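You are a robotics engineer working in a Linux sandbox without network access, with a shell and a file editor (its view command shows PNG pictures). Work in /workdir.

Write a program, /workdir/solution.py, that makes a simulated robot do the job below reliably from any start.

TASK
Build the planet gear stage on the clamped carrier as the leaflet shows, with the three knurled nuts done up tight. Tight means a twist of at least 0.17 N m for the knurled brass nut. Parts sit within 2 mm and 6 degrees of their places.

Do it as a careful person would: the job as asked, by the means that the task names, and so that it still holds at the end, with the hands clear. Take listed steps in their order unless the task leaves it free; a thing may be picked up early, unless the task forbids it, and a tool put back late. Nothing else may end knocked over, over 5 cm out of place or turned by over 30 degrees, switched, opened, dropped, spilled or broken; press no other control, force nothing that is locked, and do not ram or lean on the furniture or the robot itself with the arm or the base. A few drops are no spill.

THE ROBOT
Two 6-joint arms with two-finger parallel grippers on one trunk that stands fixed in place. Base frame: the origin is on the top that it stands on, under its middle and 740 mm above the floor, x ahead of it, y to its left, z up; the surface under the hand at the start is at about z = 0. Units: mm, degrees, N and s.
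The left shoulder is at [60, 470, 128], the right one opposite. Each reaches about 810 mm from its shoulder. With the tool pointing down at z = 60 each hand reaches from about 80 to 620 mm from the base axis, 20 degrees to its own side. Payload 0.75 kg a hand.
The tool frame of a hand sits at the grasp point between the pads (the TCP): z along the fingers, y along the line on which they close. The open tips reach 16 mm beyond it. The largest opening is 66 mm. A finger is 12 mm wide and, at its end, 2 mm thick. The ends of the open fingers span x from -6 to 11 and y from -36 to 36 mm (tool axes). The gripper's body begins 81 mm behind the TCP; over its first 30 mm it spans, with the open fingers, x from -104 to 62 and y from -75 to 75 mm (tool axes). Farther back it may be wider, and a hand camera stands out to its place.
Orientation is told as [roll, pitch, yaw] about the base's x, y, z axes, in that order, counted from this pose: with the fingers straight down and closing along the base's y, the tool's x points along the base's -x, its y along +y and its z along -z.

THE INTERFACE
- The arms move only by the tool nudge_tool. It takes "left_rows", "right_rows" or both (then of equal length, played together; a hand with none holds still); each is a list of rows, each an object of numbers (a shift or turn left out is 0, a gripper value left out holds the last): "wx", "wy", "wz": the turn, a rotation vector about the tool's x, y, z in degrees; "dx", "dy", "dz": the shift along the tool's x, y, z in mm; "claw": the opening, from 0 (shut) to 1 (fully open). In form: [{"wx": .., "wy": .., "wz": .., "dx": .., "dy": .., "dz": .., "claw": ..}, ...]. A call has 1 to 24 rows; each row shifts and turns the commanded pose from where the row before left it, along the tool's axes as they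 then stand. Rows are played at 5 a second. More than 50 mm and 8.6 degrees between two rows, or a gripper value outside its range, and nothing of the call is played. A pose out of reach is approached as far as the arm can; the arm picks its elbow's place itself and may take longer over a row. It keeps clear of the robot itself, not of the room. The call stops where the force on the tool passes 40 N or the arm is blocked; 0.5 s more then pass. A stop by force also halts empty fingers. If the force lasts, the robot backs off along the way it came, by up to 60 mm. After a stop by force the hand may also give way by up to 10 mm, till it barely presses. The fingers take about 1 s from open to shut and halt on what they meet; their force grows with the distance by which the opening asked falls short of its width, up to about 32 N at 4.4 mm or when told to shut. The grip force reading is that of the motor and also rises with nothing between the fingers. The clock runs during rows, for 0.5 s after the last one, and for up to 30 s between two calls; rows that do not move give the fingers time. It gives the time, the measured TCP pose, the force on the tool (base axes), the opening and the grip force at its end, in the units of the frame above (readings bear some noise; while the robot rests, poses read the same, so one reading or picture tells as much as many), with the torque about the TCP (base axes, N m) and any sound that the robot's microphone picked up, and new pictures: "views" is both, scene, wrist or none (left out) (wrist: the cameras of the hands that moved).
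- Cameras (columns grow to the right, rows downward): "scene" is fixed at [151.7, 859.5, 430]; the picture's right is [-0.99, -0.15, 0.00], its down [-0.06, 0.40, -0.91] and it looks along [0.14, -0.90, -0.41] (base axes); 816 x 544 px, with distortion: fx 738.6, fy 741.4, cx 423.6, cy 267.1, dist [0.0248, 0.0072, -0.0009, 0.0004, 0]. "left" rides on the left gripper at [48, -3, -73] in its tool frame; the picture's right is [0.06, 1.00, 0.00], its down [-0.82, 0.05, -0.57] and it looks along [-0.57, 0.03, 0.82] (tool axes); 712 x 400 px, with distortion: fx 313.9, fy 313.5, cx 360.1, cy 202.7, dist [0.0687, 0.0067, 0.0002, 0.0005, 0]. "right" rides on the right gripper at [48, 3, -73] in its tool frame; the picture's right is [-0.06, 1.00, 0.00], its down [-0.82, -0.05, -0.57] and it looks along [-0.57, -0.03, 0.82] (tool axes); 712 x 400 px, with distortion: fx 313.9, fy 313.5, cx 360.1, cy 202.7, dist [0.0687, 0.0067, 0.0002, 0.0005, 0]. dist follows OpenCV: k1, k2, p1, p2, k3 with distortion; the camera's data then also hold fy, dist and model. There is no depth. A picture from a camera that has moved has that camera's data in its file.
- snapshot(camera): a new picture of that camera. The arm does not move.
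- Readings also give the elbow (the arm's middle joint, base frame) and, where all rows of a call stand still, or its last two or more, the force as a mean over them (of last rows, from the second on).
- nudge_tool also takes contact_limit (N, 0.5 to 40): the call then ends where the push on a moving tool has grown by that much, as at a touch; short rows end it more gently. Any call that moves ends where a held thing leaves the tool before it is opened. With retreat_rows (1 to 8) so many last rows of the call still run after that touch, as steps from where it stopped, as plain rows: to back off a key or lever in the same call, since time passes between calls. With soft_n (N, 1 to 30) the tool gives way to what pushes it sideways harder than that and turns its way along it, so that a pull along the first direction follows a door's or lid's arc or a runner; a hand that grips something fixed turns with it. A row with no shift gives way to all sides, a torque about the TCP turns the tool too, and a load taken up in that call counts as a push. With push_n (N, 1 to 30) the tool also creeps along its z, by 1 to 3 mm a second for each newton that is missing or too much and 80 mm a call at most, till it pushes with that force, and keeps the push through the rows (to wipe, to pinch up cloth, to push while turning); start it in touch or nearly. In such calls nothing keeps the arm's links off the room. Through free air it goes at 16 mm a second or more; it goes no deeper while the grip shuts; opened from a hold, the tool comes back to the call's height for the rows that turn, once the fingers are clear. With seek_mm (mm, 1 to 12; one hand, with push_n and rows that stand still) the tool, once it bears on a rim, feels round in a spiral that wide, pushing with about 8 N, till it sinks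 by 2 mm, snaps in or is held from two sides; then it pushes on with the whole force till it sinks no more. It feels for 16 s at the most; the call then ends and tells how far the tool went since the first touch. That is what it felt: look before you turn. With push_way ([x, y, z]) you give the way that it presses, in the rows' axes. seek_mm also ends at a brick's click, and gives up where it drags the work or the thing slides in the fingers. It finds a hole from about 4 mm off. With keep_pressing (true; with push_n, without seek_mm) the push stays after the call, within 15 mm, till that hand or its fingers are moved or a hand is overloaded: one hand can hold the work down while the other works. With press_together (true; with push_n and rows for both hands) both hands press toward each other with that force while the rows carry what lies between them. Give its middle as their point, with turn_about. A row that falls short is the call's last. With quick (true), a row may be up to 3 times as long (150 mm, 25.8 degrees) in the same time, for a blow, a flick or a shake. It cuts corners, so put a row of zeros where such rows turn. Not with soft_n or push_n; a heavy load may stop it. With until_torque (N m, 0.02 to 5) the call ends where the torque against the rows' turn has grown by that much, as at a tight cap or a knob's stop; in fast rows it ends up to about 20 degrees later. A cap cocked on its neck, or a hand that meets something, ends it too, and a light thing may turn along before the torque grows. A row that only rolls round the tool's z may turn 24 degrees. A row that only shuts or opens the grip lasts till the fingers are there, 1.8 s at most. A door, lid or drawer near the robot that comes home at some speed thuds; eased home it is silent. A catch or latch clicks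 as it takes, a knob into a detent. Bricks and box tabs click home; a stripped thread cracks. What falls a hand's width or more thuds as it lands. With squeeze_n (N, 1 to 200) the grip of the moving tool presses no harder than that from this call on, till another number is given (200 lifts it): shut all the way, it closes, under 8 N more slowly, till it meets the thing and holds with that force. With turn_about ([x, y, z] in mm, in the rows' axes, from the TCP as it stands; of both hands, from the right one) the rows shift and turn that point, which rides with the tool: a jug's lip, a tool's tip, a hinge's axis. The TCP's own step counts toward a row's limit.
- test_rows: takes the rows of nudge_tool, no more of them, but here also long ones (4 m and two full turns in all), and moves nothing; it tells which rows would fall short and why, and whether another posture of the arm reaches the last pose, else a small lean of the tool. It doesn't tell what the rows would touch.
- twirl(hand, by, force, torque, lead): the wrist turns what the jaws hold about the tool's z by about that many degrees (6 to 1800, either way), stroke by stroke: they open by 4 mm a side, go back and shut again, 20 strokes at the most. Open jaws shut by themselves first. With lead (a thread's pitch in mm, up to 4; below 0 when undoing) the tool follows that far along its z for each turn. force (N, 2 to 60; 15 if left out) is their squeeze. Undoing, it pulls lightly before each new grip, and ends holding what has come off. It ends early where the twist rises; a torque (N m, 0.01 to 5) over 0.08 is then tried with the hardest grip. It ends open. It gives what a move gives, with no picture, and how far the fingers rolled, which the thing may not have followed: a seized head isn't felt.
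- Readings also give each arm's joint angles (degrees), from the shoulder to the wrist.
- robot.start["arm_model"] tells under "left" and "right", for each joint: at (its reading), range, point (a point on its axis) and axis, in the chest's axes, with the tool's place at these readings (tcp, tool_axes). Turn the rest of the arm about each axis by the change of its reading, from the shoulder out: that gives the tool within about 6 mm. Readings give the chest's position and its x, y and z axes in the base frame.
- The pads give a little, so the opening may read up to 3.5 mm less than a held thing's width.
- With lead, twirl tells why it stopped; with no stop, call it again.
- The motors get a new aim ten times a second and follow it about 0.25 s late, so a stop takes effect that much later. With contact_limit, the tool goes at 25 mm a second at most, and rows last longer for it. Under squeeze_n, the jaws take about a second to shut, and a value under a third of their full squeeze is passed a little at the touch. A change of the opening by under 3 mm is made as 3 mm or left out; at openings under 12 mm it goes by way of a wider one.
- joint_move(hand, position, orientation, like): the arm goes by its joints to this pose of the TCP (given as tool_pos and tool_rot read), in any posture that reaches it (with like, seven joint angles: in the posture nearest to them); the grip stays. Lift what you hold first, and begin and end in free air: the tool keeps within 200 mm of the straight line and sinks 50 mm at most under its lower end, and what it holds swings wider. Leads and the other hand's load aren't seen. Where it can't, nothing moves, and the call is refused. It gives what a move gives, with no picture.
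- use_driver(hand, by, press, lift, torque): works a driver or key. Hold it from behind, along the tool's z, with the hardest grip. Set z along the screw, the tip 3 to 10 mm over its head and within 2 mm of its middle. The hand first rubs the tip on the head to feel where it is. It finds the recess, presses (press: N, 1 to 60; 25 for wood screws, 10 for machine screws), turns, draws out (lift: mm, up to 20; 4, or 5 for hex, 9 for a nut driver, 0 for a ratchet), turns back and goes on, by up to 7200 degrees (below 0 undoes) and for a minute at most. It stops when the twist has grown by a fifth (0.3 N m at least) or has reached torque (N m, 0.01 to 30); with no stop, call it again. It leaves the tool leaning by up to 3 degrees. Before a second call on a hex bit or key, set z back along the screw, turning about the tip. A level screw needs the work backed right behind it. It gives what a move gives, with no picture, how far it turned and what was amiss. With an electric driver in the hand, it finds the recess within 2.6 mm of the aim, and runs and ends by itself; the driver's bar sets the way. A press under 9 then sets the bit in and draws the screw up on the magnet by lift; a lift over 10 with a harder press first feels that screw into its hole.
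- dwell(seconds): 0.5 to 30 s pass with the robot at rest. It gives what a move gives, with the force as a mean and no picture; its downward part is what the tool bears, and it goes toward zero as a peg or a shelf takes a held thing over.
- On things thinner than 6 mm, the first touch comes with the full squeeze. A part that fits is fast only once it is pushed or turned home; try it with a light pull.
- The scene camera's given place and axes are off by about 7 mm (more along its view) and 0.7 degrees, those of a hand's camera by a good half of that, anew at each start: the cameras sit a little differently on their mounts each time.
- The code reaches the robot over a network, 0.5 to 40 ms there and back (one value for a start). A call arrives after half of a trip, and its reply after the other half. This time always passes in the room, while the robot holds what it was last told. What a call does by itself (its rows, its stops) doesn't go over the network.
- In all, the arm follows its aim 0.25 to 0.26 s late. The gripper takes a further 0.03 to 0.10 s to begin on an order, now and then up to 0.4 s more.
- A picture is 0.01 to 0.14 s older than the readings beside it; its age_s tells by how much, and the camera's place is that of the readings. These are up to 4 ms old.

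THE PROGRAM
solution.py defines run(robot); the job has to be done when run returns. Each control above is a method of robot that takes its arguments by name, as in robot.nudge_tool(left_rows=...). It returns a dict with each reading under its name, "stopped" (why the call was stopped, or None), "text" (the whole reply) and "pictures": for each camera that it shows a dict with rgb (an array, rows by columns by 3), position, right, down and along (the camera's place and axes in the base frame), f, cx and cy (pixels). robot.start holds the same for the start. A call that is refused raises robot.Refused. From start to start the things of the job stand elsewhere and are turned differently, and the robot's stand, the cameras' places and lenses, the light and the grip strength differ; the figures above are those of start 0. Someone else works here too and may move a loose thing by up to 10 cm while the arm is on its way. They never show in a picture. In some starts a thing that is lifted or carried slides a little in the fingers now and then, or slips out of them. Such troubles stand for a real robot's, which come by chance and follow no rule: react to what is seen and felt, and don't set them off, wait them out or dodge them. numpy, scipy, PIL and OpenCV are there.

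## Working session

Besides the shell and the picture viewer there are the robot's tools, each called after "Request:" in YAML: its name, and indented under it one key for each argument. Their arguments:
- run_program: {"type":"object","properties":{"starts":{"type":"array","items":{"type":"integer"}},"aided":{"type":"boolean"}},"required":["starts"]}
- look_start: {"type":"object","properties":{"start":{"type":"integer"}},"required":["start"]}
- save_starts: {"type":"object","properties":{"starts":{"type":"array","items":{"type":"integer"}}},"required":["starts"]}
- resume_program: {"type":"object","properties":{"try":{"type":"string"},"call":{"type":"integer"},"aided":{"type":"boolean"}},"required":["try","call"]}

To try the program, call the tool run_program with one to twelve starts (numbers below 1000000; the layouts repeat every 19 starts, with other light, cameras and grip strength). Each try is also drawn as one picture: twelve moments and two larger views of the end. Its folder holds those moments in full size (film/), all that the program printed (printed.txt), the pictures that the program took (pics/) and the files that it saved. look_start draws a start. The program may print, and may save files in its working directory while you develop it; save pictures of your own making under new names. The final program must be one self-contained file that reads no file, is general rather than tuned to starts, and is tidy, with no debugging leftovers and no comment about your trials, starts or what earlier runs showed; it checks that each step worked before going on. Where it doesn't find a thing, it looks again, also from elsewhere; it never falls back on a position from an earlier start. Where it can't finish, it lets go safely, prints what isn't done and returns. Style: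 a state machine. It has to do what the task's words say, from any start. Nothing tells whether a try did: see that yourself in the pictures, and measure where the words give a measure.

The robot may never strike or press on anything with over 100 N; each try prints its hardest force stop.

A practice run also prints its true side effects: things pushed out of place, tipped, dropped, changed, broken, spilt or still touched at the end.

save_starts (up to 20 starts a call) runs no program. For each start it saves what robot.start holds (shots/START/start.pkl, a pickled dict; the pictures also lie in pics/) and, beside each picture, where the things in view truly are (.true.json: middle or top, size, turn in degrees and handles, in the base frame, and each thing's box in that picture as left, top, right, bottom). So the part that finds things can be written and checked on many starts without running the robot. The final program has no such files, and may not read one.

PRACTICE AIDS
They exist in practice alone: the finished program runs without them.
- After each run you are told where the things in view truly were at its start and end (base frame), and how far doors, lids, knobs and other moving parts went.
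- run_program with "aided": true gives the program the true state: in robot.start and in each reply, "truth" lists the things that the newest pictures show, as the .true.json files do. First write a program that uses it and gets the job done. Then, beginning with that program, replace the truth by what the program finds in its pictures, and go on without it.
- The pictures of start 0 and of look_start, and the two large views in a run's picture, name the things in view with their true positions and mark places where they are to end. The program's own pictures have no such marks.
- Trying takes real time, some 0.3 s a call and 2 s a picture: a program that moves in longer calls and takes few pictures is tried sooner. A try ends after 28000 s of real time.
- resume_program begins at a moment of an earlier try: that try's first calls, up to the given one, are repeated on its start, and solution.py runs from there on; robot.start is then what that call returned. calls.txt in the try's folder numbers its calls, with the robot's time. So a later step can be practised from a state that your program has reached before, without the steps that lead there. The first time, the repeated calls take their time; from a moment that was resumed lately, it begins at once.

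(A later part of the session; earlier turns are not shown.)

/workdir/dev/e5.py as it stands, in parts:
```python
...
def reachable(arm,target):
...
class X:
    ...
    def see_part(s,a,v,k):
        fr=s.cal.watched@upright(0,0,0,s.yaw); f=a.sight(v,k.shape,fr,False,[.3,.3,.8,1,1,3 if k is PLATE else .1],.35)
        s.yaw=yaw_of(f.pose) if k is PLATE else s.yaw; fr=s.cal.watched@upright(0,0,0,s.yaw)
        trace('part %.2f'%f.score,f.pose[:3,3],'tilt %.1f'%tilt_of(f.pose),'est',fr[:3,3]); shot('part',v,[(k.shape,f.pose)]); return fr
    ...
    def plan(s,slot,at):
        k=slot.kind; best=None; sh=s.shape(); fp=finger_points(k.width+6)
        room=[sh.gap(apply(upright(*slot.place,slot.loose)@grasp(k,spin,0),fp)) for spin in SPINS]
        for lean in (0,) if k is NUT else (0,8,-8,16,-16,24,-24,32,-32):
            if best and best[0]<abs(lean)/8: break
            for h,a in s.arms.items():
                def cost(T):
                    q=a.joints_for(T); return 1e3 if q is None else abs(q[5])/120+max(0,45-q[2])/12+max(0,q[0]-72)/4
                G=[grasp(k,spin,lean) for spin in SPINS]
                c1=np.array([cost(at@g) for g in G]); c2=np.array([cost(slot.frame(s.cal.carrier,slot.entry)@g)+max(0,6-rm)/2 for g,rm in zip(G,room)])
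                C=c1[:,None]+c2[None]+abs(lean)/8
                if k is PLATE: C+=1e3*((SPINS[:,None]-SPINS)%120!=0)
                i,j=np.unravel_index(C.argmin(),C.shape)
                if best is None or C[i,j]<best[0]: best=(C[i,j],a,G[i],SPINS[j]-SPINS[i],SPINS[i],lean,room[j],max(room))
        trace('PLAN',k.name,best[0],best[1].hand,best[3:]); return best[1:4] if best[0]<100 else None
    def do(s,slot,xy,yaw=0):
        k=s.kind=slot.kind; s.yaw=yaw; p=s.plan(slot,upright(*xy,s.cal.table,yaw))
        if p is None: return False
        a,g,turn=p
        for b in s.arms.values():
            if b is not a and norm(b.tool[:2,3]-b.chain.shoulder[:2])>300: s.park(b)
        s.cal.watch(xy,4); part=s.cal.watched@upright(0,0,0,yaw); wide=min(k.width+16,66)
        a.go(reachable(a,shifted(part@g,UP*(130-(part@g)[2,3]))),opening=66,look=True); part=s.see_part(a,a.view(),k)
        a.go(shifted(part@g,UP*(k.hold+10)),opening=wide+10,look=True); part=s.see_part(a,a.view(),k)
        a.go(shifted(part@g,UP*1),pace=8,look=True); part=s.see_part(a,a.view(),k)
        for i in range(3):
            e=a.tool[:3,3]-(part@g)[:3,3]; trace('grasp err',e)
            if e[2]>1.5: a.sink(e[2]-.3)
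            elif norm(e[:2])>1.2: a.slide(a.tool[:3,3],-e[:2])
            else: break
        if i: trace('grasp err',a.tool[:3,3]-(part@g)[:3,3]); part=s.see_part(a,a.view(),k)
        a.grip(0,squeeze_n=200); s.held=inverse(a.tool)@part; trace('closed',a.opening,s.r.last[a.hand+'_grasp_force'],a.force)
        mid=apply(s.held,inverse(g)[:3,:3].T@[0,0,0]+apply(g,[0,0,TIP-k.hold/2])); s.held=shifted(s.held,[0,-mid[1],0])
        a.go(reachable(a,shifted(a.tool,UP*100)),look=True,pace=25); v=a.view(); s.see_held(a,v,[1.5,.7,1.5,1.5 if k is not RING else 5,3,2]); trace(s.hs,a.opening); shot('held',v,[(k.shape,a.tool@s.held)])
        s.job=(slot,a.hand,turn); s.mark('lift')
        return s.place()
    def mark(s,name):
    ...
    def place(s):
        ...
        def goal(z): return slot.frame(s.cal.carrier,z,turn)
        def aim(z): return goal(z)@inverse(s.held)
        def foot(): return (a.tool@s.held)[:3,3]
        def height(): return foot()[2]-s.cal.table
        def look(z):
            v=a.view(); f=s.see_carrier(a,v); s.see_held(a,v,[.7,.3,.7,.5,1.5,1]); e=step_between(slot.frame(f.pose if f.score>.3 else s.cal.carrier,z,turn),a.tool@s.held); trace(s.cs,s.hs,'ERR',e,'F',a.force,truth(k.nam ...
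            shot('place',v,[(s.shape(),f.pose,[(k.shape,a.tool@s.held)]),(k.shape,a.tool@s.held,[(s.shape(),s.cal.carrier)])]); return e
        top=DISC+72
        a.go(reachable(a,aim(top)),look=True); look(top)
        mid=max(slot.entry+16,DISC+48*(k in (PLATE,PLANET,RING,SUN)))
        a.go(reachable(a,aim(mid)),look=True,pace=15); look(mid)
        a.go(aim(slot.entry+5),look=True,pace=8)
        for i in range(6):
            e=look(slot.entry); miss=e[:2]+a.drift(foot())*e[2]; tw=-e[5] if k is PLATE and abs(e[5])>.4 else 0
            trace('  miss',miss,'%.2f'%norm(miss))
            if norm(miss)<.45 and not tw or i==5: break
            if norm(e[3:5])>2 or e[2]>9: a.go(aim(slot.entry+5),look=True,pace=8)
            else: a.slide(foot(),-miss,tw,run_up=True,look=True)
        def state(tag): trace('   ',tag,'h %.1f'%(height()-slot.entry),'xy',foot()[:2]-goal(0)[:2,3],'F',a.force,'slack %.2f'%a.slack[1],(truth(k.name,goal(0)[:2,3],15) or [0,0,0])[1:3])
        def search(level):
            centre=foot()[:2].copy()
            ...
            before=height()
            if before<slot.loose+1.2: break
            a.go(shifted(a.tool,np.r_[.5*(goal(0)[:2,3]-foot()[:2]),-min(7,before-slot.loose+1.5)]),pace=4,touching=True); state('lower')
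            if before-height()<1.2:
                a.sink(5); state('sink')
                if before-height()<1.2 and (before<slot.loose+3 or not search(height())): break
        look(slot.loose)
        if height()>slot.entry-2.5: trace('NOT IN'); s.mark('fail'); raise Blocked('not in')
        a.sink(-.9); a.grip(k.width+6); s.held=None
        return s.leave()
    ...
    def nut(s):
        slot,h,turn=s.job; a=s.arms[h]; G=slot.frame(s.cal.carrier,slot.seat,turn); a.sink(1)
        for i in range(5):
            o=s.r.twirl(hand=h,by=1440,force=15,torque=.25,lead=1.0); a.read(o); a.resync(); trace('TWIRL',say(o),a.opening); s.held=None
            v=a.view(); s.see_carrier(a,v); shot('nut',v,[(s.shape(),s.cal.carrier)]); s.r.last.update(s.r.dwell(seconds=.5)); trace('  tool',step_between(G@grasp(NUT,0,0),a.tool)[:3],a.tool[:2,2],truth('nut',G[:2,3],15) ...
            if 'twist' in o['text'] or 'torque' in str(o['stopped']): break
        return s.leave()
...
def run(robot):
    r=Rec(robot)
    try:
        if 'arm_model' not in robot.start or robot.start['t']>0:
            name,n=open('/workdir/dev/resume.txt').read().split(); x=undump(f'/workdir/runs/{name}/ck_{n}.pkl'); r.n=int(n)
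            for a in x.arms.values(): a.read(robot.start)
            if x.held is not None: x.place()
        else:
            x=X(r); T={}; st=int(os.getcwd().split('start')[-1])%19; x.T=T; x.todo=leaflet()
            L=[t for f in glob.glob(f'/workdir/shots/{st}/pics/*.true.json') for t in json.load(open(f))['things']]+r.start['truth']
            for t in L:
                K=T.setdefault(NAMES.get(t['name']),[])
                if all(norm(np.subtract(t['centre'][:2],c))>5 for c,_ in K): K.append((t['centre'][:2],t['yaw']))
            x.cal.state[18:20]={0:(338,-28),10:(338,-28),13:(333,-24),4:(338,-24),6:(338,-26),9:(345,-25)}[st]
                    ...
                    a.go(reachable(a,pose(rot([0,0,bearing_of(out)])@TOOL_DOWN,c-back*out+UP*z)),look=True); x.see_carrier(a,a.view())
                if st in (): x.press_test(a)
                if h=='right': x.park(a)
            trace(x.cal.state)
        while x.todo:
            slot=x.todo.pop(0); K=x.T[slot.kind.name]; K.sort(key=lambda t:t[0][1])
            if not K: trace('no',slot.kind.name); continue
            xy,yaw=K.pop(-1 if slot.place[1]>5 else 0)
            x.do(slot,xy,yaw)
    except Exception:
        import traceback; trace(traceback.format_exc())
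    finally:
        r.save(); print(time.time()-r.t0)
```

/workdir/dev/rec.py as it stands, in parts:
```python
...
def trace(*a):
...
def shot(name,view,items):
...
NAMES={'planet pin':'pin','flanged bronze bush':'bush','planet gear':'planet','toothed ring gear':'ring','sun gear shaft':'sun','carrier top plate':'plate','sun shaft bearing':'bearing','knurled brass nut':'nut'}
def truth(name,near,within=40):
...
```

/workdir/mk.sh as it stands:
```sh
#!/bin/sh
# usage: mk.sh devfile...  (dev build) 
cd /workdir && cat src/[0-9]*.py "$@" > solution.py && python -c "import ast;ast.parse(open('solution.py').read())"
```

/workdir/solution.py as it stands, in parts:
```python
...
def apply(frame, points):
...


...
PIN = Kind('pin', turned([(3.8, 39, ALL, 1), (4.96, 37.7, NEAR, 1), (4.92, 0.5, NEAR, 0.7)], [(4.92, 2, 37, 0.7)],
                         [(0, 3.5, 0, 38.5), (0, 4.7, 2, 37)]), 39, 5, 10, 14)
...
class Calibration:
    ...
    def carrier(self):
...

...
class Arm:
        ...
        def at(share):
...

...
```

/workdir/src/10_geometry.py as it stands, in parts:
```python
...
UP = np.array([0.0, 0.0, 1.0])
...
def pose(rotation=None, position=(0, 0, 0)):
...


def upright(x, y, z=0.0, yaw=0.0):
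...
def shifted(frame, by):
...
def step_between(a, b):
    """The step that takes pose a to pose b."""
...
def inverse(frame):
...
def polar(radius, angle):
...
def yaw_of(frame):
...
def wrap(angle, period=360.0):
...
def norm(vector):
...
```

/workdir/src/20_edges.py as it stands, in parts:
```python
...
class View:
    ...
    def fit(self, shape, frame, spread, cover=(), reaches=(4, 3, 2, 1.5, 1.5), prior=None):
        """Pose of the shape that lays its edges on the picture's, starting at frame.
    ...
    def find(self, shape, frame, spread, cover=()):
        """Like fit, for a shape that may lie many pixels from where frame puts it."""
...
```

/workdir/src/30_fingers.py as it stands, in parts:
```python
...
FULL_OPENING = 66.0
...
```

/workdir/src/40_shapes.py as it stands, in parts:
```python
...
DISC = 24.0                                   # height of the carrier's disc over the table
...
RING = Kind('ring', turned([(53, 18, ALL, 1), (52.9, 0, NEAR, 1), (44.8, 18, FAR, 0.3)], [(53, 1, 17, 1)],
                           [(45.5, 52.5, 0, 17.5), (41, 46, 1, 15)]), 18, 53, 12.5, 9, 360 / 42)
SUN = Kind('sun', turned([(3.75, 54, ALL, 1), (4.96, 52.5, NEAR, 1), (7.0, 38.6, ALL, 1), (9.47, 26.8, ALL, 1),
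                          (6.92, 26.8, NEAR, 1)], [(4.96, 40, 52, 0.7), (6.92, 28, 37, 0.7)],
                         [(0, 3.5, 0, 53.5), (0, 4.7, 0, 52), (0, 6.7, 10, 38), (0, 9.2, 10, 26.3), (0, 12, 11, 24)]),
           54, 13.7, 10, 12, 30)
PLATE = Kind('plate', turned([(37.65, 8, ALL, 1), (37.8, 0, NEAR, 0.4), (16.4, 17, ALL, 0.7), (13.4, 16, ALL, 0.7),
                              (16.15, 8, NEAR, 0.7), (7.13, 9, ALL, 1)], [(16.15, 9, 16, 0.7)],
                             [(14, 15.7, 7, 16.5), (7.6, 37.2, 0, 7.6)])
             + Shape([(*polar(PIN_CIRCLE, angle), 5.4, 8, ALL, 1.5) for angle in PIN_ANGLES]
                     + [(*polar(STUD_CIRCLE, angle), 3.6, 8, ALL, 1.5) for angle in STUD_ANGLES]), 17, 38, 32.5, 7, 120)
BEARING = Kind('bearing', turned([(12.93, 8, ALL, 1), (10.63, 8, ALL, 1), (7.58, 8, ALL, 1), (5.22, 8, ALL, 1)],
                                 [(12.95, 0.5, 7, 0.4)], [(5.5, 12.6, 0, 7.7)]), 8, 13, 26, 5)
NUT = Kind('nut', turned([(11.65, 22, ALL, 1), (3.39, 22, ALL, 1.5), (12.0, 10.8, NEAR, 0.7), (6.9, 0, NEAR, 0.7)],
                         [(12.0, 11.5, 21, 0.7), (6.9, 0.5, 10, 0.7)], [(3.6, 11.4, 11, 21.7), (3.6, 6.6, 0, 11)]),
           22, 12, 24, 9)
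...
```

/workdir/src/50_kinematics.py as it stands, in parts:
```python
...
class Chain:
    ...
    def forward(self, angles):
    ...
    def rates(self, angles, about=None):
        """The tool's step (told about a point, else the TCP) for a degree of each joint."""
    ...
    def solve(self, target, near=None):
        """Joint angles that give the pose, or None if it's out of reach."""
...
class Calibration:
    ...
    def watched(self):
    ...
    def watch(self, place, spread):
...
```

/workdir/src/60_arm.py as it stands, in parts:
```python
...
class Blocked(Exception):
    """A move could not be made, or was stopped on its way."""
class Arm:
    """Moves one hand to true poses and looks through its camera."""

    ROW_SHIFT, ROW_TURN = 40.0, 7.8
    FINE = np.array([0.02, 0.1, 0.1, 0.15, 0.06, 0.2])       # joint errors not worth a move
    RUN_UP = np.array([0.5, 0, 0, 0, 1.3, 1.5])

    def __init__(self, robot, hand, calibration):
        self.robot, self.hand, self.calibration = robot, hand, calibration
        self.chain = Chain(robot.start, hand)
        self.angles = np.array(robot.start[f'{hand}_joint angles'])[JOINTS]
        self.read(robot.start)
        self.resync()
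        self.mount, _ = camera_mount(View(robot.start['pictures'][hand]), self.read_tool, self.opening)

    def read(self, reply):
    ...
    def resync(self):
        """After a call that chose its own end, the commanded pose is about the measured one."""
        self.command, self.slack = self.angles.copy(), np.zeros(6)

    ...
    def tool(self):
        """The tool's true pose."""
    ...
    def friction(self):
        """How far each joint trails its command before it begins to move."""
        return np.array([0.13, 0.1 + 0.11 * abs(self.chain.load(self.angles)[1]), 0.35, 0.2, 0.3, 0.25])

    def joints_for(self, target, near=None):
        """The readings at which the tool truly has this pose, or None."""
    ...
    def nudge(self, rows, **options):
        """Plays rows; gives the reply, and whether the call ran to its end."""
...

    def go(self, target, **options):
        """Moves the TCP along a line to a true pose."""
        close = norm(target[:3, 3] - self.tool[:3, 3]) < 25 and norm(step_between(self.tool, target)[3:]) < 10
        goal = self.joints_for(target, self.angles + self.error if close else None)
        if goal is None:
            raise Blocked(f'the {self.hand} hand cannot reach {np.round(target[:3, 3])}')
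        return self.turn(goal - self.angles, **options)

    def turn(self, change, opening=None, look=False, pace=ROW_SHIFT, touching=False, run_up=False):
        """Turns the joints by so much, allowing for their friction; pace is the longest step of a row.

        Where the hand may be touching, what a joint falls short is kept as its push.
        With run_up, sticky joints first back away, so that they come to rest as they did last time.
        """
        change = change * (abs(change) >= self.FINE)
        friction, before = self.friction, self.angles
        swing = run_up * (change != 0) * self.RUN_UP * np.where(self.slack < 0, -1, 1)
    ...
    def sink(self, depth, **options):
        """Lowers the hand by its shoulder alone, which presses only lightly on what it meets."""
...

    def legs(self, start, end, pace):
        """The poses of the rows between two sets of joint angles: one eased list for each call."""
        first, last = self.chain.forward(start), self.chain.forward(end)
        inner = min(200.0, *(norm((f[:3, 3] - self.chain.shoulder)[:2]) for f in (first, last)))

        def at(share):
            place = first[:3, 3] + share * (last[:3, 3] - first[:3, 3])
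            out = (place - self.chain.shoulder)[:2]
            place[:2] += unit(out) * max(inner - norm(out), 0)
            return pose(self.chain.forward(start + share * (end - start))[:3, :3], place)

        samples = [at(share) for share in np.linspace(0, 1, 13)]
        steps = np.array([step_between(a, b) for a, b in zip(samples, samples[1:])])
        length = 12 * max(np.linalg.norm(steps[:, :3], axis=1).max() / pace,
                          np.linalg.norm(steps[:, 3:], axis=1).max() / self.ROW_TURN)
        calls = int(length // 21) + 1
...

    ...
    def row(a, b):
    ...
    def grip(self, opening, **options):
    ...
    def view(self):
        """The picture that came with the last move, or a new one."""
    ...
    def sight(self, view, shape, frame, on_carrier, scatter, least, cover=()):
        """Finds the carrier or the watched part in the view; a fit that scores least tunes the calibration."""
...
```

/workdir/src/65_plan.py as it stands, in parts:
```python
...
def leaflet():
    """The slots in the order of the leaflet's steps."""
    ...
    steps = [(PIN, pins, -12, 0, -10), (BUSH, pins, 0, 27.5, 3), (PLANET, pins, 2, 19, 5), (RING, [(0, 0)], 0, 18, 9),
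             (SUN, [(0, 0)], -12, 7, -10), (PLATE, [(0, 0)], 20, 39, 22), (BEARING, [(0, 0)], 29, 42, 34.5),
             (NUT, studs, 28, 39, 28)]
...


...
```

View /workdir/tmp/a.png

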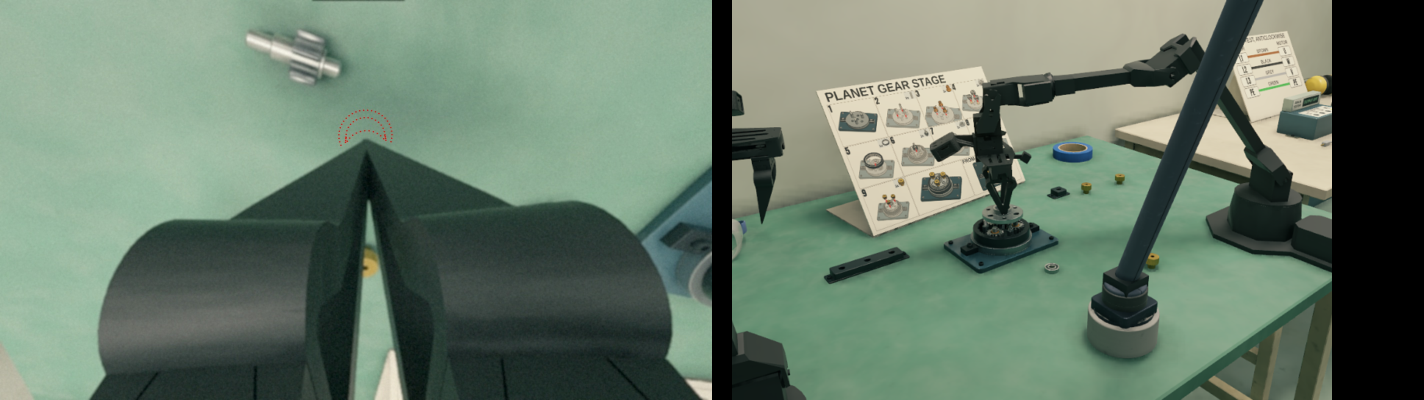

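```bash
cd /workdir
python - <<'E'
p='src/60_arm.py'; s=open(p).read()
a=s.index("    def turn(self"); b=s.index("    def legs(")
s=s[:a]+'''    def turn(self, change, pace=ROW_SHIFT, **options):
        """Turns the joints by so much, allowing for their friction; pace is the longest step of a row."""
        change = change * (abs(change) >= self.FINE)
        friction, before = self.friction, self.angles
        take_up = (np.sign(change) * friction - self.slack) * (change != 0)
        start = self.command + take_up
        if not self.play(self.legs(start, start + change, pace), start + change, **options):
            return False
        moved = self.angles - before
        self.slack = np.where(np.sign(change) * moved > 0.3, np.sign(change) * friction,
                              np.clip(self.slack + take_up + change - moved, -friction, friction))
        self.lag = self.command - self.angles
        return True

    def dip(self, target, rise=0.0, circle=0.0, **options):
        """Comes straight down towards a pose, aiming off by the lag that the joints have shown.

        With rise, it first goes up to so far over the pose, so that every joint comes the same way again.
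        With circle, it ends in a small round, which shakes what it holds into a hole.
        """
        goal = self.joints_near(target)
        down = np.linalg.solve(self.chain.rates(goal), np.r_[-UP, 0, 0, 0])
        end, path = goal + self.lag, []
        if rise:
            top, back = end - rise * down, np.array([0.55, 2 * self.friction[1], 0, 0, 0, 0])
            path = [self.command - (0, back[1] + 0.5, 0, 0, 0, 0), top - back, top - back, top]
        start = path[-1] if path else self.command
        count = int(np.clip(abs(self.chain.rates(goal)[2] @ (end - start)) / 2.5 + 1, 2, 10))
        path += [start + (end - start) * np.sin(share) for share in np.linspace(0, 1.3, count + 1)[1:-1]] + [end]
        frames = [self.chain.forward(angles) for angles in path]
        if circle:
            frames += [shifted(frames[-1], np.r_[polar(circle, angle), 0]) for angle in range(0, 420, 60)] + frames[-1:]
        if not self.play([frames], end, **options):
            return False
        self.slack = np.where(abs(down) > 0.02, np.sign(down) * self.friction, 0)
        self.slack[1] += max(goal[1] - self.angles[1], 0)
        return True

    def learn_lag(self, target, share=0.6):
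        """Takes note that the last dip should have ended at this pose."""
        self.lag = self.lag + share * (self.joints_near(target) - self.angles)

    def play(self, legs, end, opening=None, look=False):
        """Sends the command through lists of poses, a call for each, to these joint angles."""
        frame, self.command = self.chain.forward(self.command), end
        for leg in legs:
            rows = [self.row(a, b) for a, b in zip([frame] + leg, leg)]
            frame = leg[-1]
            if opening is not None and leg is legs[0]:
                rows[0]['claw'] = float(min(opening / FULL_OPENING, 1))
            views = {'views': 'wrist'} if look and leg is legs[-1] else {}
            if not self.nudge(rows + [{}] * bool(views), **views)[1]:
                return False
        return True

'''+s[b:]
a=s.index("    def go(self"); b=s.index("    def turn(self")
s=s[:a]+'''    def joints_near(self, target):
        """Like joints_for, in the present posture."""
        step = step_between(self.tool, target)
        close = norm(step[:3]) < 40 and norm(step[3:]) < 10
        goal = self.joints_for(target, self.angles + self.error if close else None)
        if goal is None:
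            raise Blocked(f'the {self.hand} hand cannot reach {np.round(target[:3, 3])}')
        return goal

    def go(self, target, **options):
        """Moves the TCP along a line to a true pose."""
        return self.turn(self.joints_near(target) - self.angles, **options)

'''+s[b:]
s=s.replace("    RUN_UP = np.array([0.5, 0, 0, 0, 1.3, 1.5])\n","").replace("[0.02, 0.1, 0.1, 0.15, 0.06, 0.2]","[0.05, 0.1, 0.1, 0.15, 0.15, 0.2]")
s=s.replace("self.command, self.slack = self.angles.copy(), np.zeros(6)","self.command, self.slack, self.lag = self.angles.copy(), np.zeros(6), np.zeros(6)")
s=s.replace("np.array([0.13, 0.1 + 0.11","np.array([0.16, 0.1 + 0.11")
open(p,'w').write(s)

p='src/65_plan.py'; s=open(p).read()
s=s.replace("(SUN, [(0, 0)], -12, 7, -10)","(SUN, [(0, 0)], -10, 7, -8)").replace("(BEARING, [(0, 0)], 29, 42, 34.5)","(BEARING, [(0, 0)], 29, 44, 34.5)")
open(p,'w').write(s)

p='dev/e5.py'; s=open(p).read()
# plate yaw search
s=s.replace("""        fr=s.cal.watched@upright(0,0,0,s.yaw); f=a.sight(""","""        if k is PLATE and s.yaw is None:
            f=v.find(k.shape,s.cal.watched,np.diag(np.square([3,3,2,1,1,1.]))); s.yaw=yaw_of(max((v.fit(k.shape,f.pose@upright(0,0,0,y),[1,1,1,1,1,5]) for y in range(0,120,8)),key=lambda f:f.score).pose); trace('yaw',s.yaw)
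        fr=s.cal.watched@upright(0,0,0,s.yaw or 0); f=a.sight(""").replace("upright(0,0,0,s.yaw)\n        trace('part","upright(0,0,0,s.yaw or 0)\n        trace('part")
s=s.replace("            x.do(slot,xy,yaw)","            x.do(slot,xy,yaw+30*(slot.kind is PLATE))")
s=s.replace("s.cal.watch(xy,4); part=s.cal.watched@upright(0,0,0,yaw);","s.cal.watch(xy,4); part=s.cal.watched@upright(0,0,0,yaw); s.yaw=None if k is PLATE else 0;")
s=s.replace("""        a.go(shifted(part@g,UP*(k.hold+10))""","""        if k is PLATE:
            d=wrap(yaw_of(part)-yaw,120); trace('plate yaw off',d); s.yaw=yaw+d; part=s.cal.watched@upright(0,0,0,s.yaw)
        a.go(shifted(part@g,UP*(k.hold+10))""")
a=s.index("        a.go(shifted(part@g,UP*1),pace=8"); b=s.index("        a.grip(0,squeeze_n")
s=s[:a]+'''        for i in range(4):
            a.dip(part@g,rise=10*(i>0),look=i==0)
            if i==0: part=s.see_part(a,a.view(),k)
            e=a.tool[:3,3]-(part@g)[:3,3]; trace('grasp err',e)
            if norm(e[:2])<1.6 and -2.5<e[2]<1.5: break
            a.learn_lag(part@g)
'''+s[b:]
s=s.replace("        s.job=(slot,a.hand,turn); s.mark('lift')","        if a.opening<3: raise Blocked('slipped')\n        s.job=(slot,a.hand,turn); s.mark('lift')")
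a=s.index("        a.go(aim(slot.entry+5),look=True,pace=8)\n        for i in range(6)"); b=s.index("        a.sink(-.9)")
s=s[:a]+'''        if a.opening<3: raise Blocked('slipped')
        def off(): return foot()[:2]-goal(0)[:2,3]
        def state(tag): trace('   ',tag,'h %.1f'%(height()-slot.entry),'xy',off(),'yaw %.1f'%step_between(goal(0),a.tool@s.held)[5],'F',a.force,(truth(k.name,goal(0)[:2,3],15) or [0,0,0])[1:3])
        a.dip(aim(slot.entry+4),rise=12,look=True); look(slot.entry+4); a.learn_lag(aim(slot.entry+4))
        def inside(): return height()<slot.entry-2.5
        for i in range(10):
            a.dip(aim(slot.entry-5),rise=15*(i>0)); state('dip')
            if inside(): break
            a.learn_lag(aim(height())); lag=a.lag
            for j in range(3):
                if norm(off())>1.6 or inside(): break
                a.dip(aim(height()-6-j),circle=1.5+.5*j); state('circle'); a.learn_lag(aim(height()),1)
            a.lag=lag
            if inside(): break
            if i%2: look(slot.entry)
        if k is NUT:
            s.mark('nut'); return s.nut()
        stuck=0
        while height()>slot.loose+1.2 and stuck<4 and inside():
            before=height(); a.dip(aim(max(before-7,slot.loose-1-2*stuck)),circle=1.2*(stuck>0)+.4*stuck); state('lower'); a.learn_lag(aim(height()),.5)
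            stuck=stuck+1 if before-height()<1 else 0
        look(slot.loose)
        if not inside(): trace('NOT IN'); s.mark('fail'); raise Blocked('not in')
'''+s[b:]
s=s.replace("a.sink(-.9); a.grip(k.width+6)","a.dip(aim(height())); a.grip(k.width+6)").replace("turn); a.sink(1)","turn); a.dip(slot.frame(s.cal.carrier,(a.tool@s.held)[2,3]-s.cal.table-2,turn)@inverse(s.held))")
s=s.replace("        for i in range(10):\n            a.dip(aim(slot.entry-5),rise=15*(i>0)); state('dip')","        for i in range(10):\n            a.dip(aim(slot.entry-5),rise=15*(i>0)); state('dip')\n            if k is NUT and norm(off())<.8: break")
s=s.replace("for a in x.arms.values(): a.read(robot.start)","x.todo=[l for l in leaflet()[-len(x.todo):]] if x.todo else []\n            for a in x.arms.values(): a.read(robot.start); a.lag=getattr(a,'lag',a.command-a.angles)")
s=s.replace("            x.do(slot,xy,yaw+30","            if slot.kind is PLATE: x.built=[(k,(*p[:2],DISC-10,0) if k is SUN else p) for k,p in x.built if k is not RING or os.getcwd()[-1]!='0']\n            x.do(slot,xy,yaw+30")
open(p,'w').write(s)
E
./mk.sh dev/rec.py dev/e5.py; grep CHECK runs/008_start0/out.txt | tail -4; echo "008_start0 284" > dev/resume.txt
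```

```text
267 429s CHECKPOINT lift 267
284 456s CHECKPOINT done 284
290 472s CHECKPOINT lift 290
354 529s CHECKPOINT fail 354
```

```bash
cd /workdir; python - <<'E'
p='dev/e5.py'; s=open(p).read()
s=s.replace("            if slot.kind is PLATE: x.built=[(k,(*p[:2],DISC-10,0) if k is SUN else p) for k,p in x.built if k is not RING or os.getcwd()[-1]!='0']\n","")
s=s.replace("            x.do(slot,xy,yaw+30*(slot.kind is PLATE))","""            try: x.do(slot,xy,yaw+30*(slot.kind is PLATE))
            except Blocked as e:
                if 'slip' not in str(e): raise
                a=x.hand; x.held=None; at=a.tool[:3,3]; a.go(reachable(a,shifted(a.tool,UP*(220-at[2]))),opening=66,look=True); shot('slip',a.view(),[])
                t=[t for t in r.last['truth'] if NAMES.get(t['name'])==slot.kind.name and all(norm(np.subtract(t['centre'][:2],c))>3 for c,_ in K) and all(norm(np.subtract(t['centre'][:2],x.cal.carrier[:2,3])-p[:2])>5 for k,p in x.built if k is slot.kind)]
                trace('SLIP',slot.kind.name,'from',xy,'hand',at,t)
                if len(t)==1 and t[0]['tilt']<3 and t[0]['foot_top_z'][0]<2: K.insert(len(K) if slot.place[1]>5 else 0,(t[0]['centre'][:2],t[0]['yaw'])); x.todo.insert(0,slot)
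                elif slot.kind is PIN: x.todo=[l for l in x.todo if l.place!=slot.place]""")
s=s.replace("        a,g,turn=p\n","        a,g,turn=p; s.hand=a\n")
s=s.replace("        a.go(reachable(a,aim(top)),look=True); look(top)\n","        a.go(reachable(a,aim(top)),look=True)\n        if a.opening<3: raise Blocked('slipped')\n        look(top)\n")
s=s.replace("C=c1[:,None]+c2[None]+abs(lean)/8","c1=c1+np.array([3*(apply(at@g,[[-104,0,-100],[62,0,-81]])[:,0].max()>560) for g in G]); C=c1[:,None]+c2[None]+abs(lean)/8")
open(p,'w').write(s)
E
./mk.sh dev/rec.py dev/e5.py; python -m pyflakes solution.py 2>/dev/null | head
```

```text
(no output)
```

Request:
run_program:
  starts: [19,23,25,28]
  aided: true

```text
start 19: the program ran to its end; ended at 387 s after 186 calls; force stops 0; side effects: none; picture: runs/010_start19/film.png
truly, at the start (base frame, mm): planet pin middle [326.0, 76.0, 20.0], turned 144.0 degrees; flanged bronze bush middle [471.0, -118.0, 10.0], turned -74.0 degrees; planet gear middle [508.0, 168.0, 8.0], turned -12.0 degrees; planet pin middle [408.0, 383.0, 20.0], turned 68.0 degrees; flanged bronze bush middle [238.0, -109.0, 10.0], turned 102.0 degrees; planet gear middle [187.0, 3.0, 8.0], turned 71.0 degrees; planet pin middle [234.0, 11.0, 20.0], turned 42.0 degrees; flanged bronze bush middle [184.0, 338.0, 10.0], turned -130.0 degrees; planet gear middle [289.0, 178.0, 8.0], turned 31.0 degrees; toothed ring gear middle [138.0, -270.0, 9.0], turned -43.0 degrees; sun gear shaft middle [397.0, -341.0, 27.0], turned -100.0 degrees; carrier top plate middle [494.0, 61.0, 9.0], turned -73.0 degrees; sun shaft bearing middle [284.0, -204.0, 4.0], turned 136.0 degrees; knurled brass nut middle [380.0, -460.0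, 11.0], turned 154.0 degrees; knurled brass nut middle [298.0, -384.0, 11.0], turned -7.0 degrees; knurled brass nut middle [462.0, -353.0, 11.0], turned -166.0 degrees
truly, at the end (base frame, mm): planet pin middle [321.0, -48.0, 32.0], turned -54.0 degrees; flanged bronze bush middle [362.0, -25.0, 34.0], turned -104.0 degrees; planet gear middle [321.0, -48.0, 34.0], turned -1.0 degrees; planet pin middle [321.0, -2.0, 32.0], turned 57.0 degrees; flanged bronze bush middle [321.0, -48.0, 34.0], turned 133.0 degrees; planet gear middle [362.0, -25.0, 34.0], turned 151.0 degrees; planet pin middle [362.0, -25.0, 32.0], turned 101.0 degrees; flanged bronze bush middle [321.0, -2.0, 34.0], turned 21.0 degrees; planet gear middle [322.0, -2.0, 34.0], turned -6.0 degrees; toothed ring gear middle [138.0, -270.0, 9.0], turned -43.0 degrees; sun gear shaft middle [397.0, -341.0, 27.0], turned -100.0 degrees; carrier top plate middle [494.0, 61.0, 9.0], turned -73.0 degrees; sun shaft bearing middle [284.0, -204.0, 4.0], turned 136.0 degrees; knurled brass nut middle [380.0, -460.0, 11.0], turned 154.0 degrees; knurled brass nut middle [298.0, -384.0, 11.0], turned -7.0 degrees; knurled brass nut middle [462.0, -353.0, 11.0], turned -166.0 degrees
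552.2378022670746

start 23: the program ran to its end; ended at 1189 s after 334 calls; force stops 0; side effects: none; picture: runs/010_start23/film.png
truly, at the start (base frame, mm): planet pin middle [199.0, 372.0, 20.0], turned -86.0 degrees; flanged bronze bush middle [460.0, 276.0, 10.0], turned -70.0 degrees; planet gear middle [316.0, 136.0, 8.0], turned -87.0 degrees; planet pin middle [420.0, 7.0, 20.0], turned 86.0 degrees; flanged bronze bush middle [309.0, 196.0, 10.0], turned -126.0 degrees; planet gear middle [477.0, 59.0, 8.0], turned -76.0 degrees; planet pin middle [525.0, 171.0, 20.0], turned -136.0 degrees; flanged bronze bush middle [339.0, 255.0, 10.0], turned -24.0 degrees; planet gear middle [252.0, 330.0, 8.0], turned 16.0 degrees; toothed ring gear middle [283.0, -202.0, 9.0], turned -91.0 degrees; sun gear shaft middle [421.0, -162.0, 27.0], turned 124.0 degrees; carrier top plate middle [223.0, -435.0, 9.0], turned 96.0 degrees; sun shaft bearing middle [568.0, -326.0, 4.0], turned 23.0 degrees; knurled brass nut middle [494.0, -41.0, 11.0], turned -103.0 degrees; knurled brass nut middle [338.0, -308.0, 11.0], turned 20.0 degrees; leaflet middle [636.0, -68.0, 133.0], turned -92.0 degrees
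truly, at the end (base frame, mm): planet pin middle [321.0, -2.0, 32.0], turned -126.0 degrees; flanged bronze bush middle [321.0, -2.0, 34.0], turned -96.0 degrees; planet gear middle [321.0, -48.0, 34.0], turned -172.0 degrees; planet pin middle [362.0, -25.0, 32.0], turned 147.0 degrees; flanged bronze bush middle [362.0, -25.0, 34.0], turned 73.0 degrees; planet gear middle [362.0, -25.0, 34.0], turned 172.0 degrees; planet pin middle [321.0, -48.0, 32.0], turned 123.0 degrees; flanged bronze bush middle [321.0, -48.0, 34.0], turned -55.0 degrees; planet gear middle [321.0, -2.0, 34.0], turned 76.0 degrees; toothed ring gear middle [337.0, -25.0, 33.0], turned 180.0 degrees; sun gear shaft middle [335.0, -25.0, 41.0], turned -91.0 degrees; carrier top plate middle [334.0, -25.0, 53.0], turned 150.0 degrees; sun shaft bearing middle [334.0, -25.0, 58.0], turned 82.0 degrees; knurled brass nut middle [349.0, -50.0, 67.0], turned 174.0 degrees; knurled brass nut middle [494.0, -41.0, 11.0], turned -103.0 degrees; knurled brass nut middle [306.0, -25.0, 68.0], turned 36.0 degrees
1737.9287667274475

start 25: the program ran to its end; ended at 327 s after 155 calls; force stops 0; side effects: none; picture: runs/010_start25/film.png
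truly, at the start (base frame, mm): planet pin middle [357.0, 211.0, 20.0], turned -75.0 degrees; flanged bronze bush middle [415.0, 362.0, 10.0], turned 124.0 degrees; planet gear middle [227.0, 321.0, 8.0], turned 170.0 degrees; planet pin middle [496.0, 163.0, 20.0], turned 143.0 degrees; flanged bronze bush middle [169.0, 32.0, 10.0], turned 14.0 degrees; planet gear middle [430.0, 91.0, 8.0], turned 18.0 degrees; planet pin middle [438.0, -17.0, 20.0], turned -45.0 degrees; flanged bronze bush middle [260.0, 148.0, 10.0], turned -22.0 degrees; planet gear middle [479.0, 262.0, 8.0], turned -49.0 degrees; toothed ring gear middle [127.0, -115.0, 9.0], turned -46.0 degrees; sun gear shaft middle [385.0, -215.0, 27.0], turned -107.0 degrees; carrier top plate middle [421.0, -477.0, 9.0], turned 105.0 degrees; sun shaft bearing middle [444.0, -139.0, 4.0], turned 10.0 degrees; knurled brass nut middle [569.0, -350.0, 11.0], turned -133.0 degrees; knurled brass nut middle [313.0, -160.0, 11.0], turned 131.0 degrees; knurled brass nut middle [229.0, 35.0, 11.0], turned -178.0 degrees
truly, at the end (base frame, mm): planet pin middle [321.0, -2.0, 32.0], turned 124.0 degrees; flanged bronze bush middle [321.0, -2.0, 34.0], turned 134.0 degrees; planet gear middle [173.0, 263.0, 8.0], turned 174.0 degrees; planet pin middle [322.0, -48.0, 32.0], turned -77.0 degrees; flanged bronze bush middle [362.0, -25.0, 34.0], turned 74.0 degrees; planet gear middle [362.0, -25.0, 34.0], turned -1.0 degrees; planet pin middle [362.0, -25.0, 32.0], turned -57.0 degrees; flanged bronze bush middle [321.0, -48.0, 34.0], turned -21.0 degrees; planet gear middle [479.0, 262.0, 8.0], turned -49.0 degrees; toothed ring gear middle [127.0, -115.0, 9.0], turned -46.0 degrees; sun gear shaft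 middle [385.0, -215.0, 27.0], turned -107.0 degrees; carrier top plate middle [421.0, -477.0, 9.0], turned 105.0 degrees; sun shaft bearing middle [444.0, -139.0, 4.0], turned 10.0 degrees; knurled brass nut middle [569.0, -350.0, 11.0], turned -133.0 degrees; knurled brass nut middle [313.0, -160.0, 11.0], turned 131.0 degrees; masking tape middle [655.0, -495.0, 13.0], turned -80.0 degrees
466.91066670417786

start 28: the program ran to its end; ended at 68 s after 28 calls; force stops 0; side effects: none; picture: runs/010_start28/film.png
truly, at the start (base frame, mm): planet pin middle [175.0, 272.0, 20.0], turned 177.0 degrees; flanged bronze bush middle [481.0, -125.0, 10.0], turned 157.0 degrees; planet gear middle [519.0, 225.0, 8.0], turned 88.0 degrees; planet pin middle [221.0, 20.0, 20.0], turned 126.0 degrees; flanged bronze bush middle [460.0, 60.0, 10.0], turned 115.0 degrees; planet gear middle [222.0, 272.0, 8.0], turned 162.0 degrees; planet pin middle [431.0, 99.0, 20.0], turned 115.0 degrees; flanged bronze bush middle [323.0, 324.0, 10.0], turned -70.0 degrees; planet gear middle [307.0, 273.0, 8.0], turned 79.0 degrees; toothed ring gear middle [243.0, -255.0, 9.0], turned 157.0 degrees; sun gear shaft middle [280.0, -374.0, 27.0], turned 110.0 degrees; carrier top plate middle [374.0, -194.0, 9.0], turned -79.0 degrees; sun shaft bearing middle [204.0, -40.0, 4.0], turned 78.0 degrees; knurled brass nut middle [423.0, -441.0, 11.0], turned 157.0 degrees; knurled brass nut middle [103.0, -186.0, 11.0], turned -20.0 degrees; knurled brass nut middle [430.0, -335.0, 11.0], turned -12.0 degrees
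truly, at the end (base frame, mm): planet pin middle [175.0, 272.0, 20.0], turned 177.0 degrees; flanged bronze bush middle [481.0, -125.0, 10.0], turned 157.0 degrees; planet gear middle [519.0, 225.0, 8.0], turned 88.0 degrees; planet pin middle [362.0, -25.0, 32.0], turned -106.0 degrees; flanged bronze bush middle [460.0, 60.0, 10.0], turned 115.0 degrees; planet gear middle [222.0, 272.0, 8.0], turned 162.0 degrees; planet pin middle [431.0, 99.0, 20.0], turned 115.0 degrees; flanged bronze bush middle [323.0, 324.0, 10.0], turned -70.0 degrees; planet gear middle [307.0, 273.0, 8.0], turned 79.0 degrees; toothed ring gear middle [243.0, -255.0, 9.0], turned 157.0 degrees; sun gear shaft middle [280.0, -374.0, 27.0], turned 110.0 degrees; carrier top plate middle [374.0, -194.0, 9.0], turned -79.0 degrees; sun shaft bearing middle [204.0, -40.0, 4.0], turned 78.0 degrees; knurled brass nut middle [423.0, -441.0, 11.0], turned 157.0 degrees; knurled brass nut middle [103.0, -186.0, 11.0], turned -20.0 degrees; knurled brass nut middle [430.0, -335.0, 11.0], turned -12.0 degrees
87.78642511367798
```

```bash
cd /workdir; ls; wc -l src/* dev/*; cat mk.sh
```

```text
dev
mk.sh
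pics
runs
shots
solution.py
src
start0
tmp
    9 src/00_head.py
   78 src/10_geometry.py
  256 src/20_edges.py
   57 src/30_fingers.py
   72 src/40_shapes.py
  137 src/50_kinematics.py
  185 src/60_arm.py
   36 src/65_plan.py
  100 dev/base.py
   27 dev/e1.py
   40 dev/e2.py
   29 dev/e3.py
  109 dev/e4.py
  176 dev/e5.py
   36 dev/e6.py
   51 dev/rec.py
    1 dev/resume.txt
 1399 total
#!/bin/sh
# usage: mk.sh devfile...  (dev build) 
cd /workdir && cat src/[0-9]*.py "$@" > solution.py && python -c "import ast;ast.parse(open('solution.py').read())"
```

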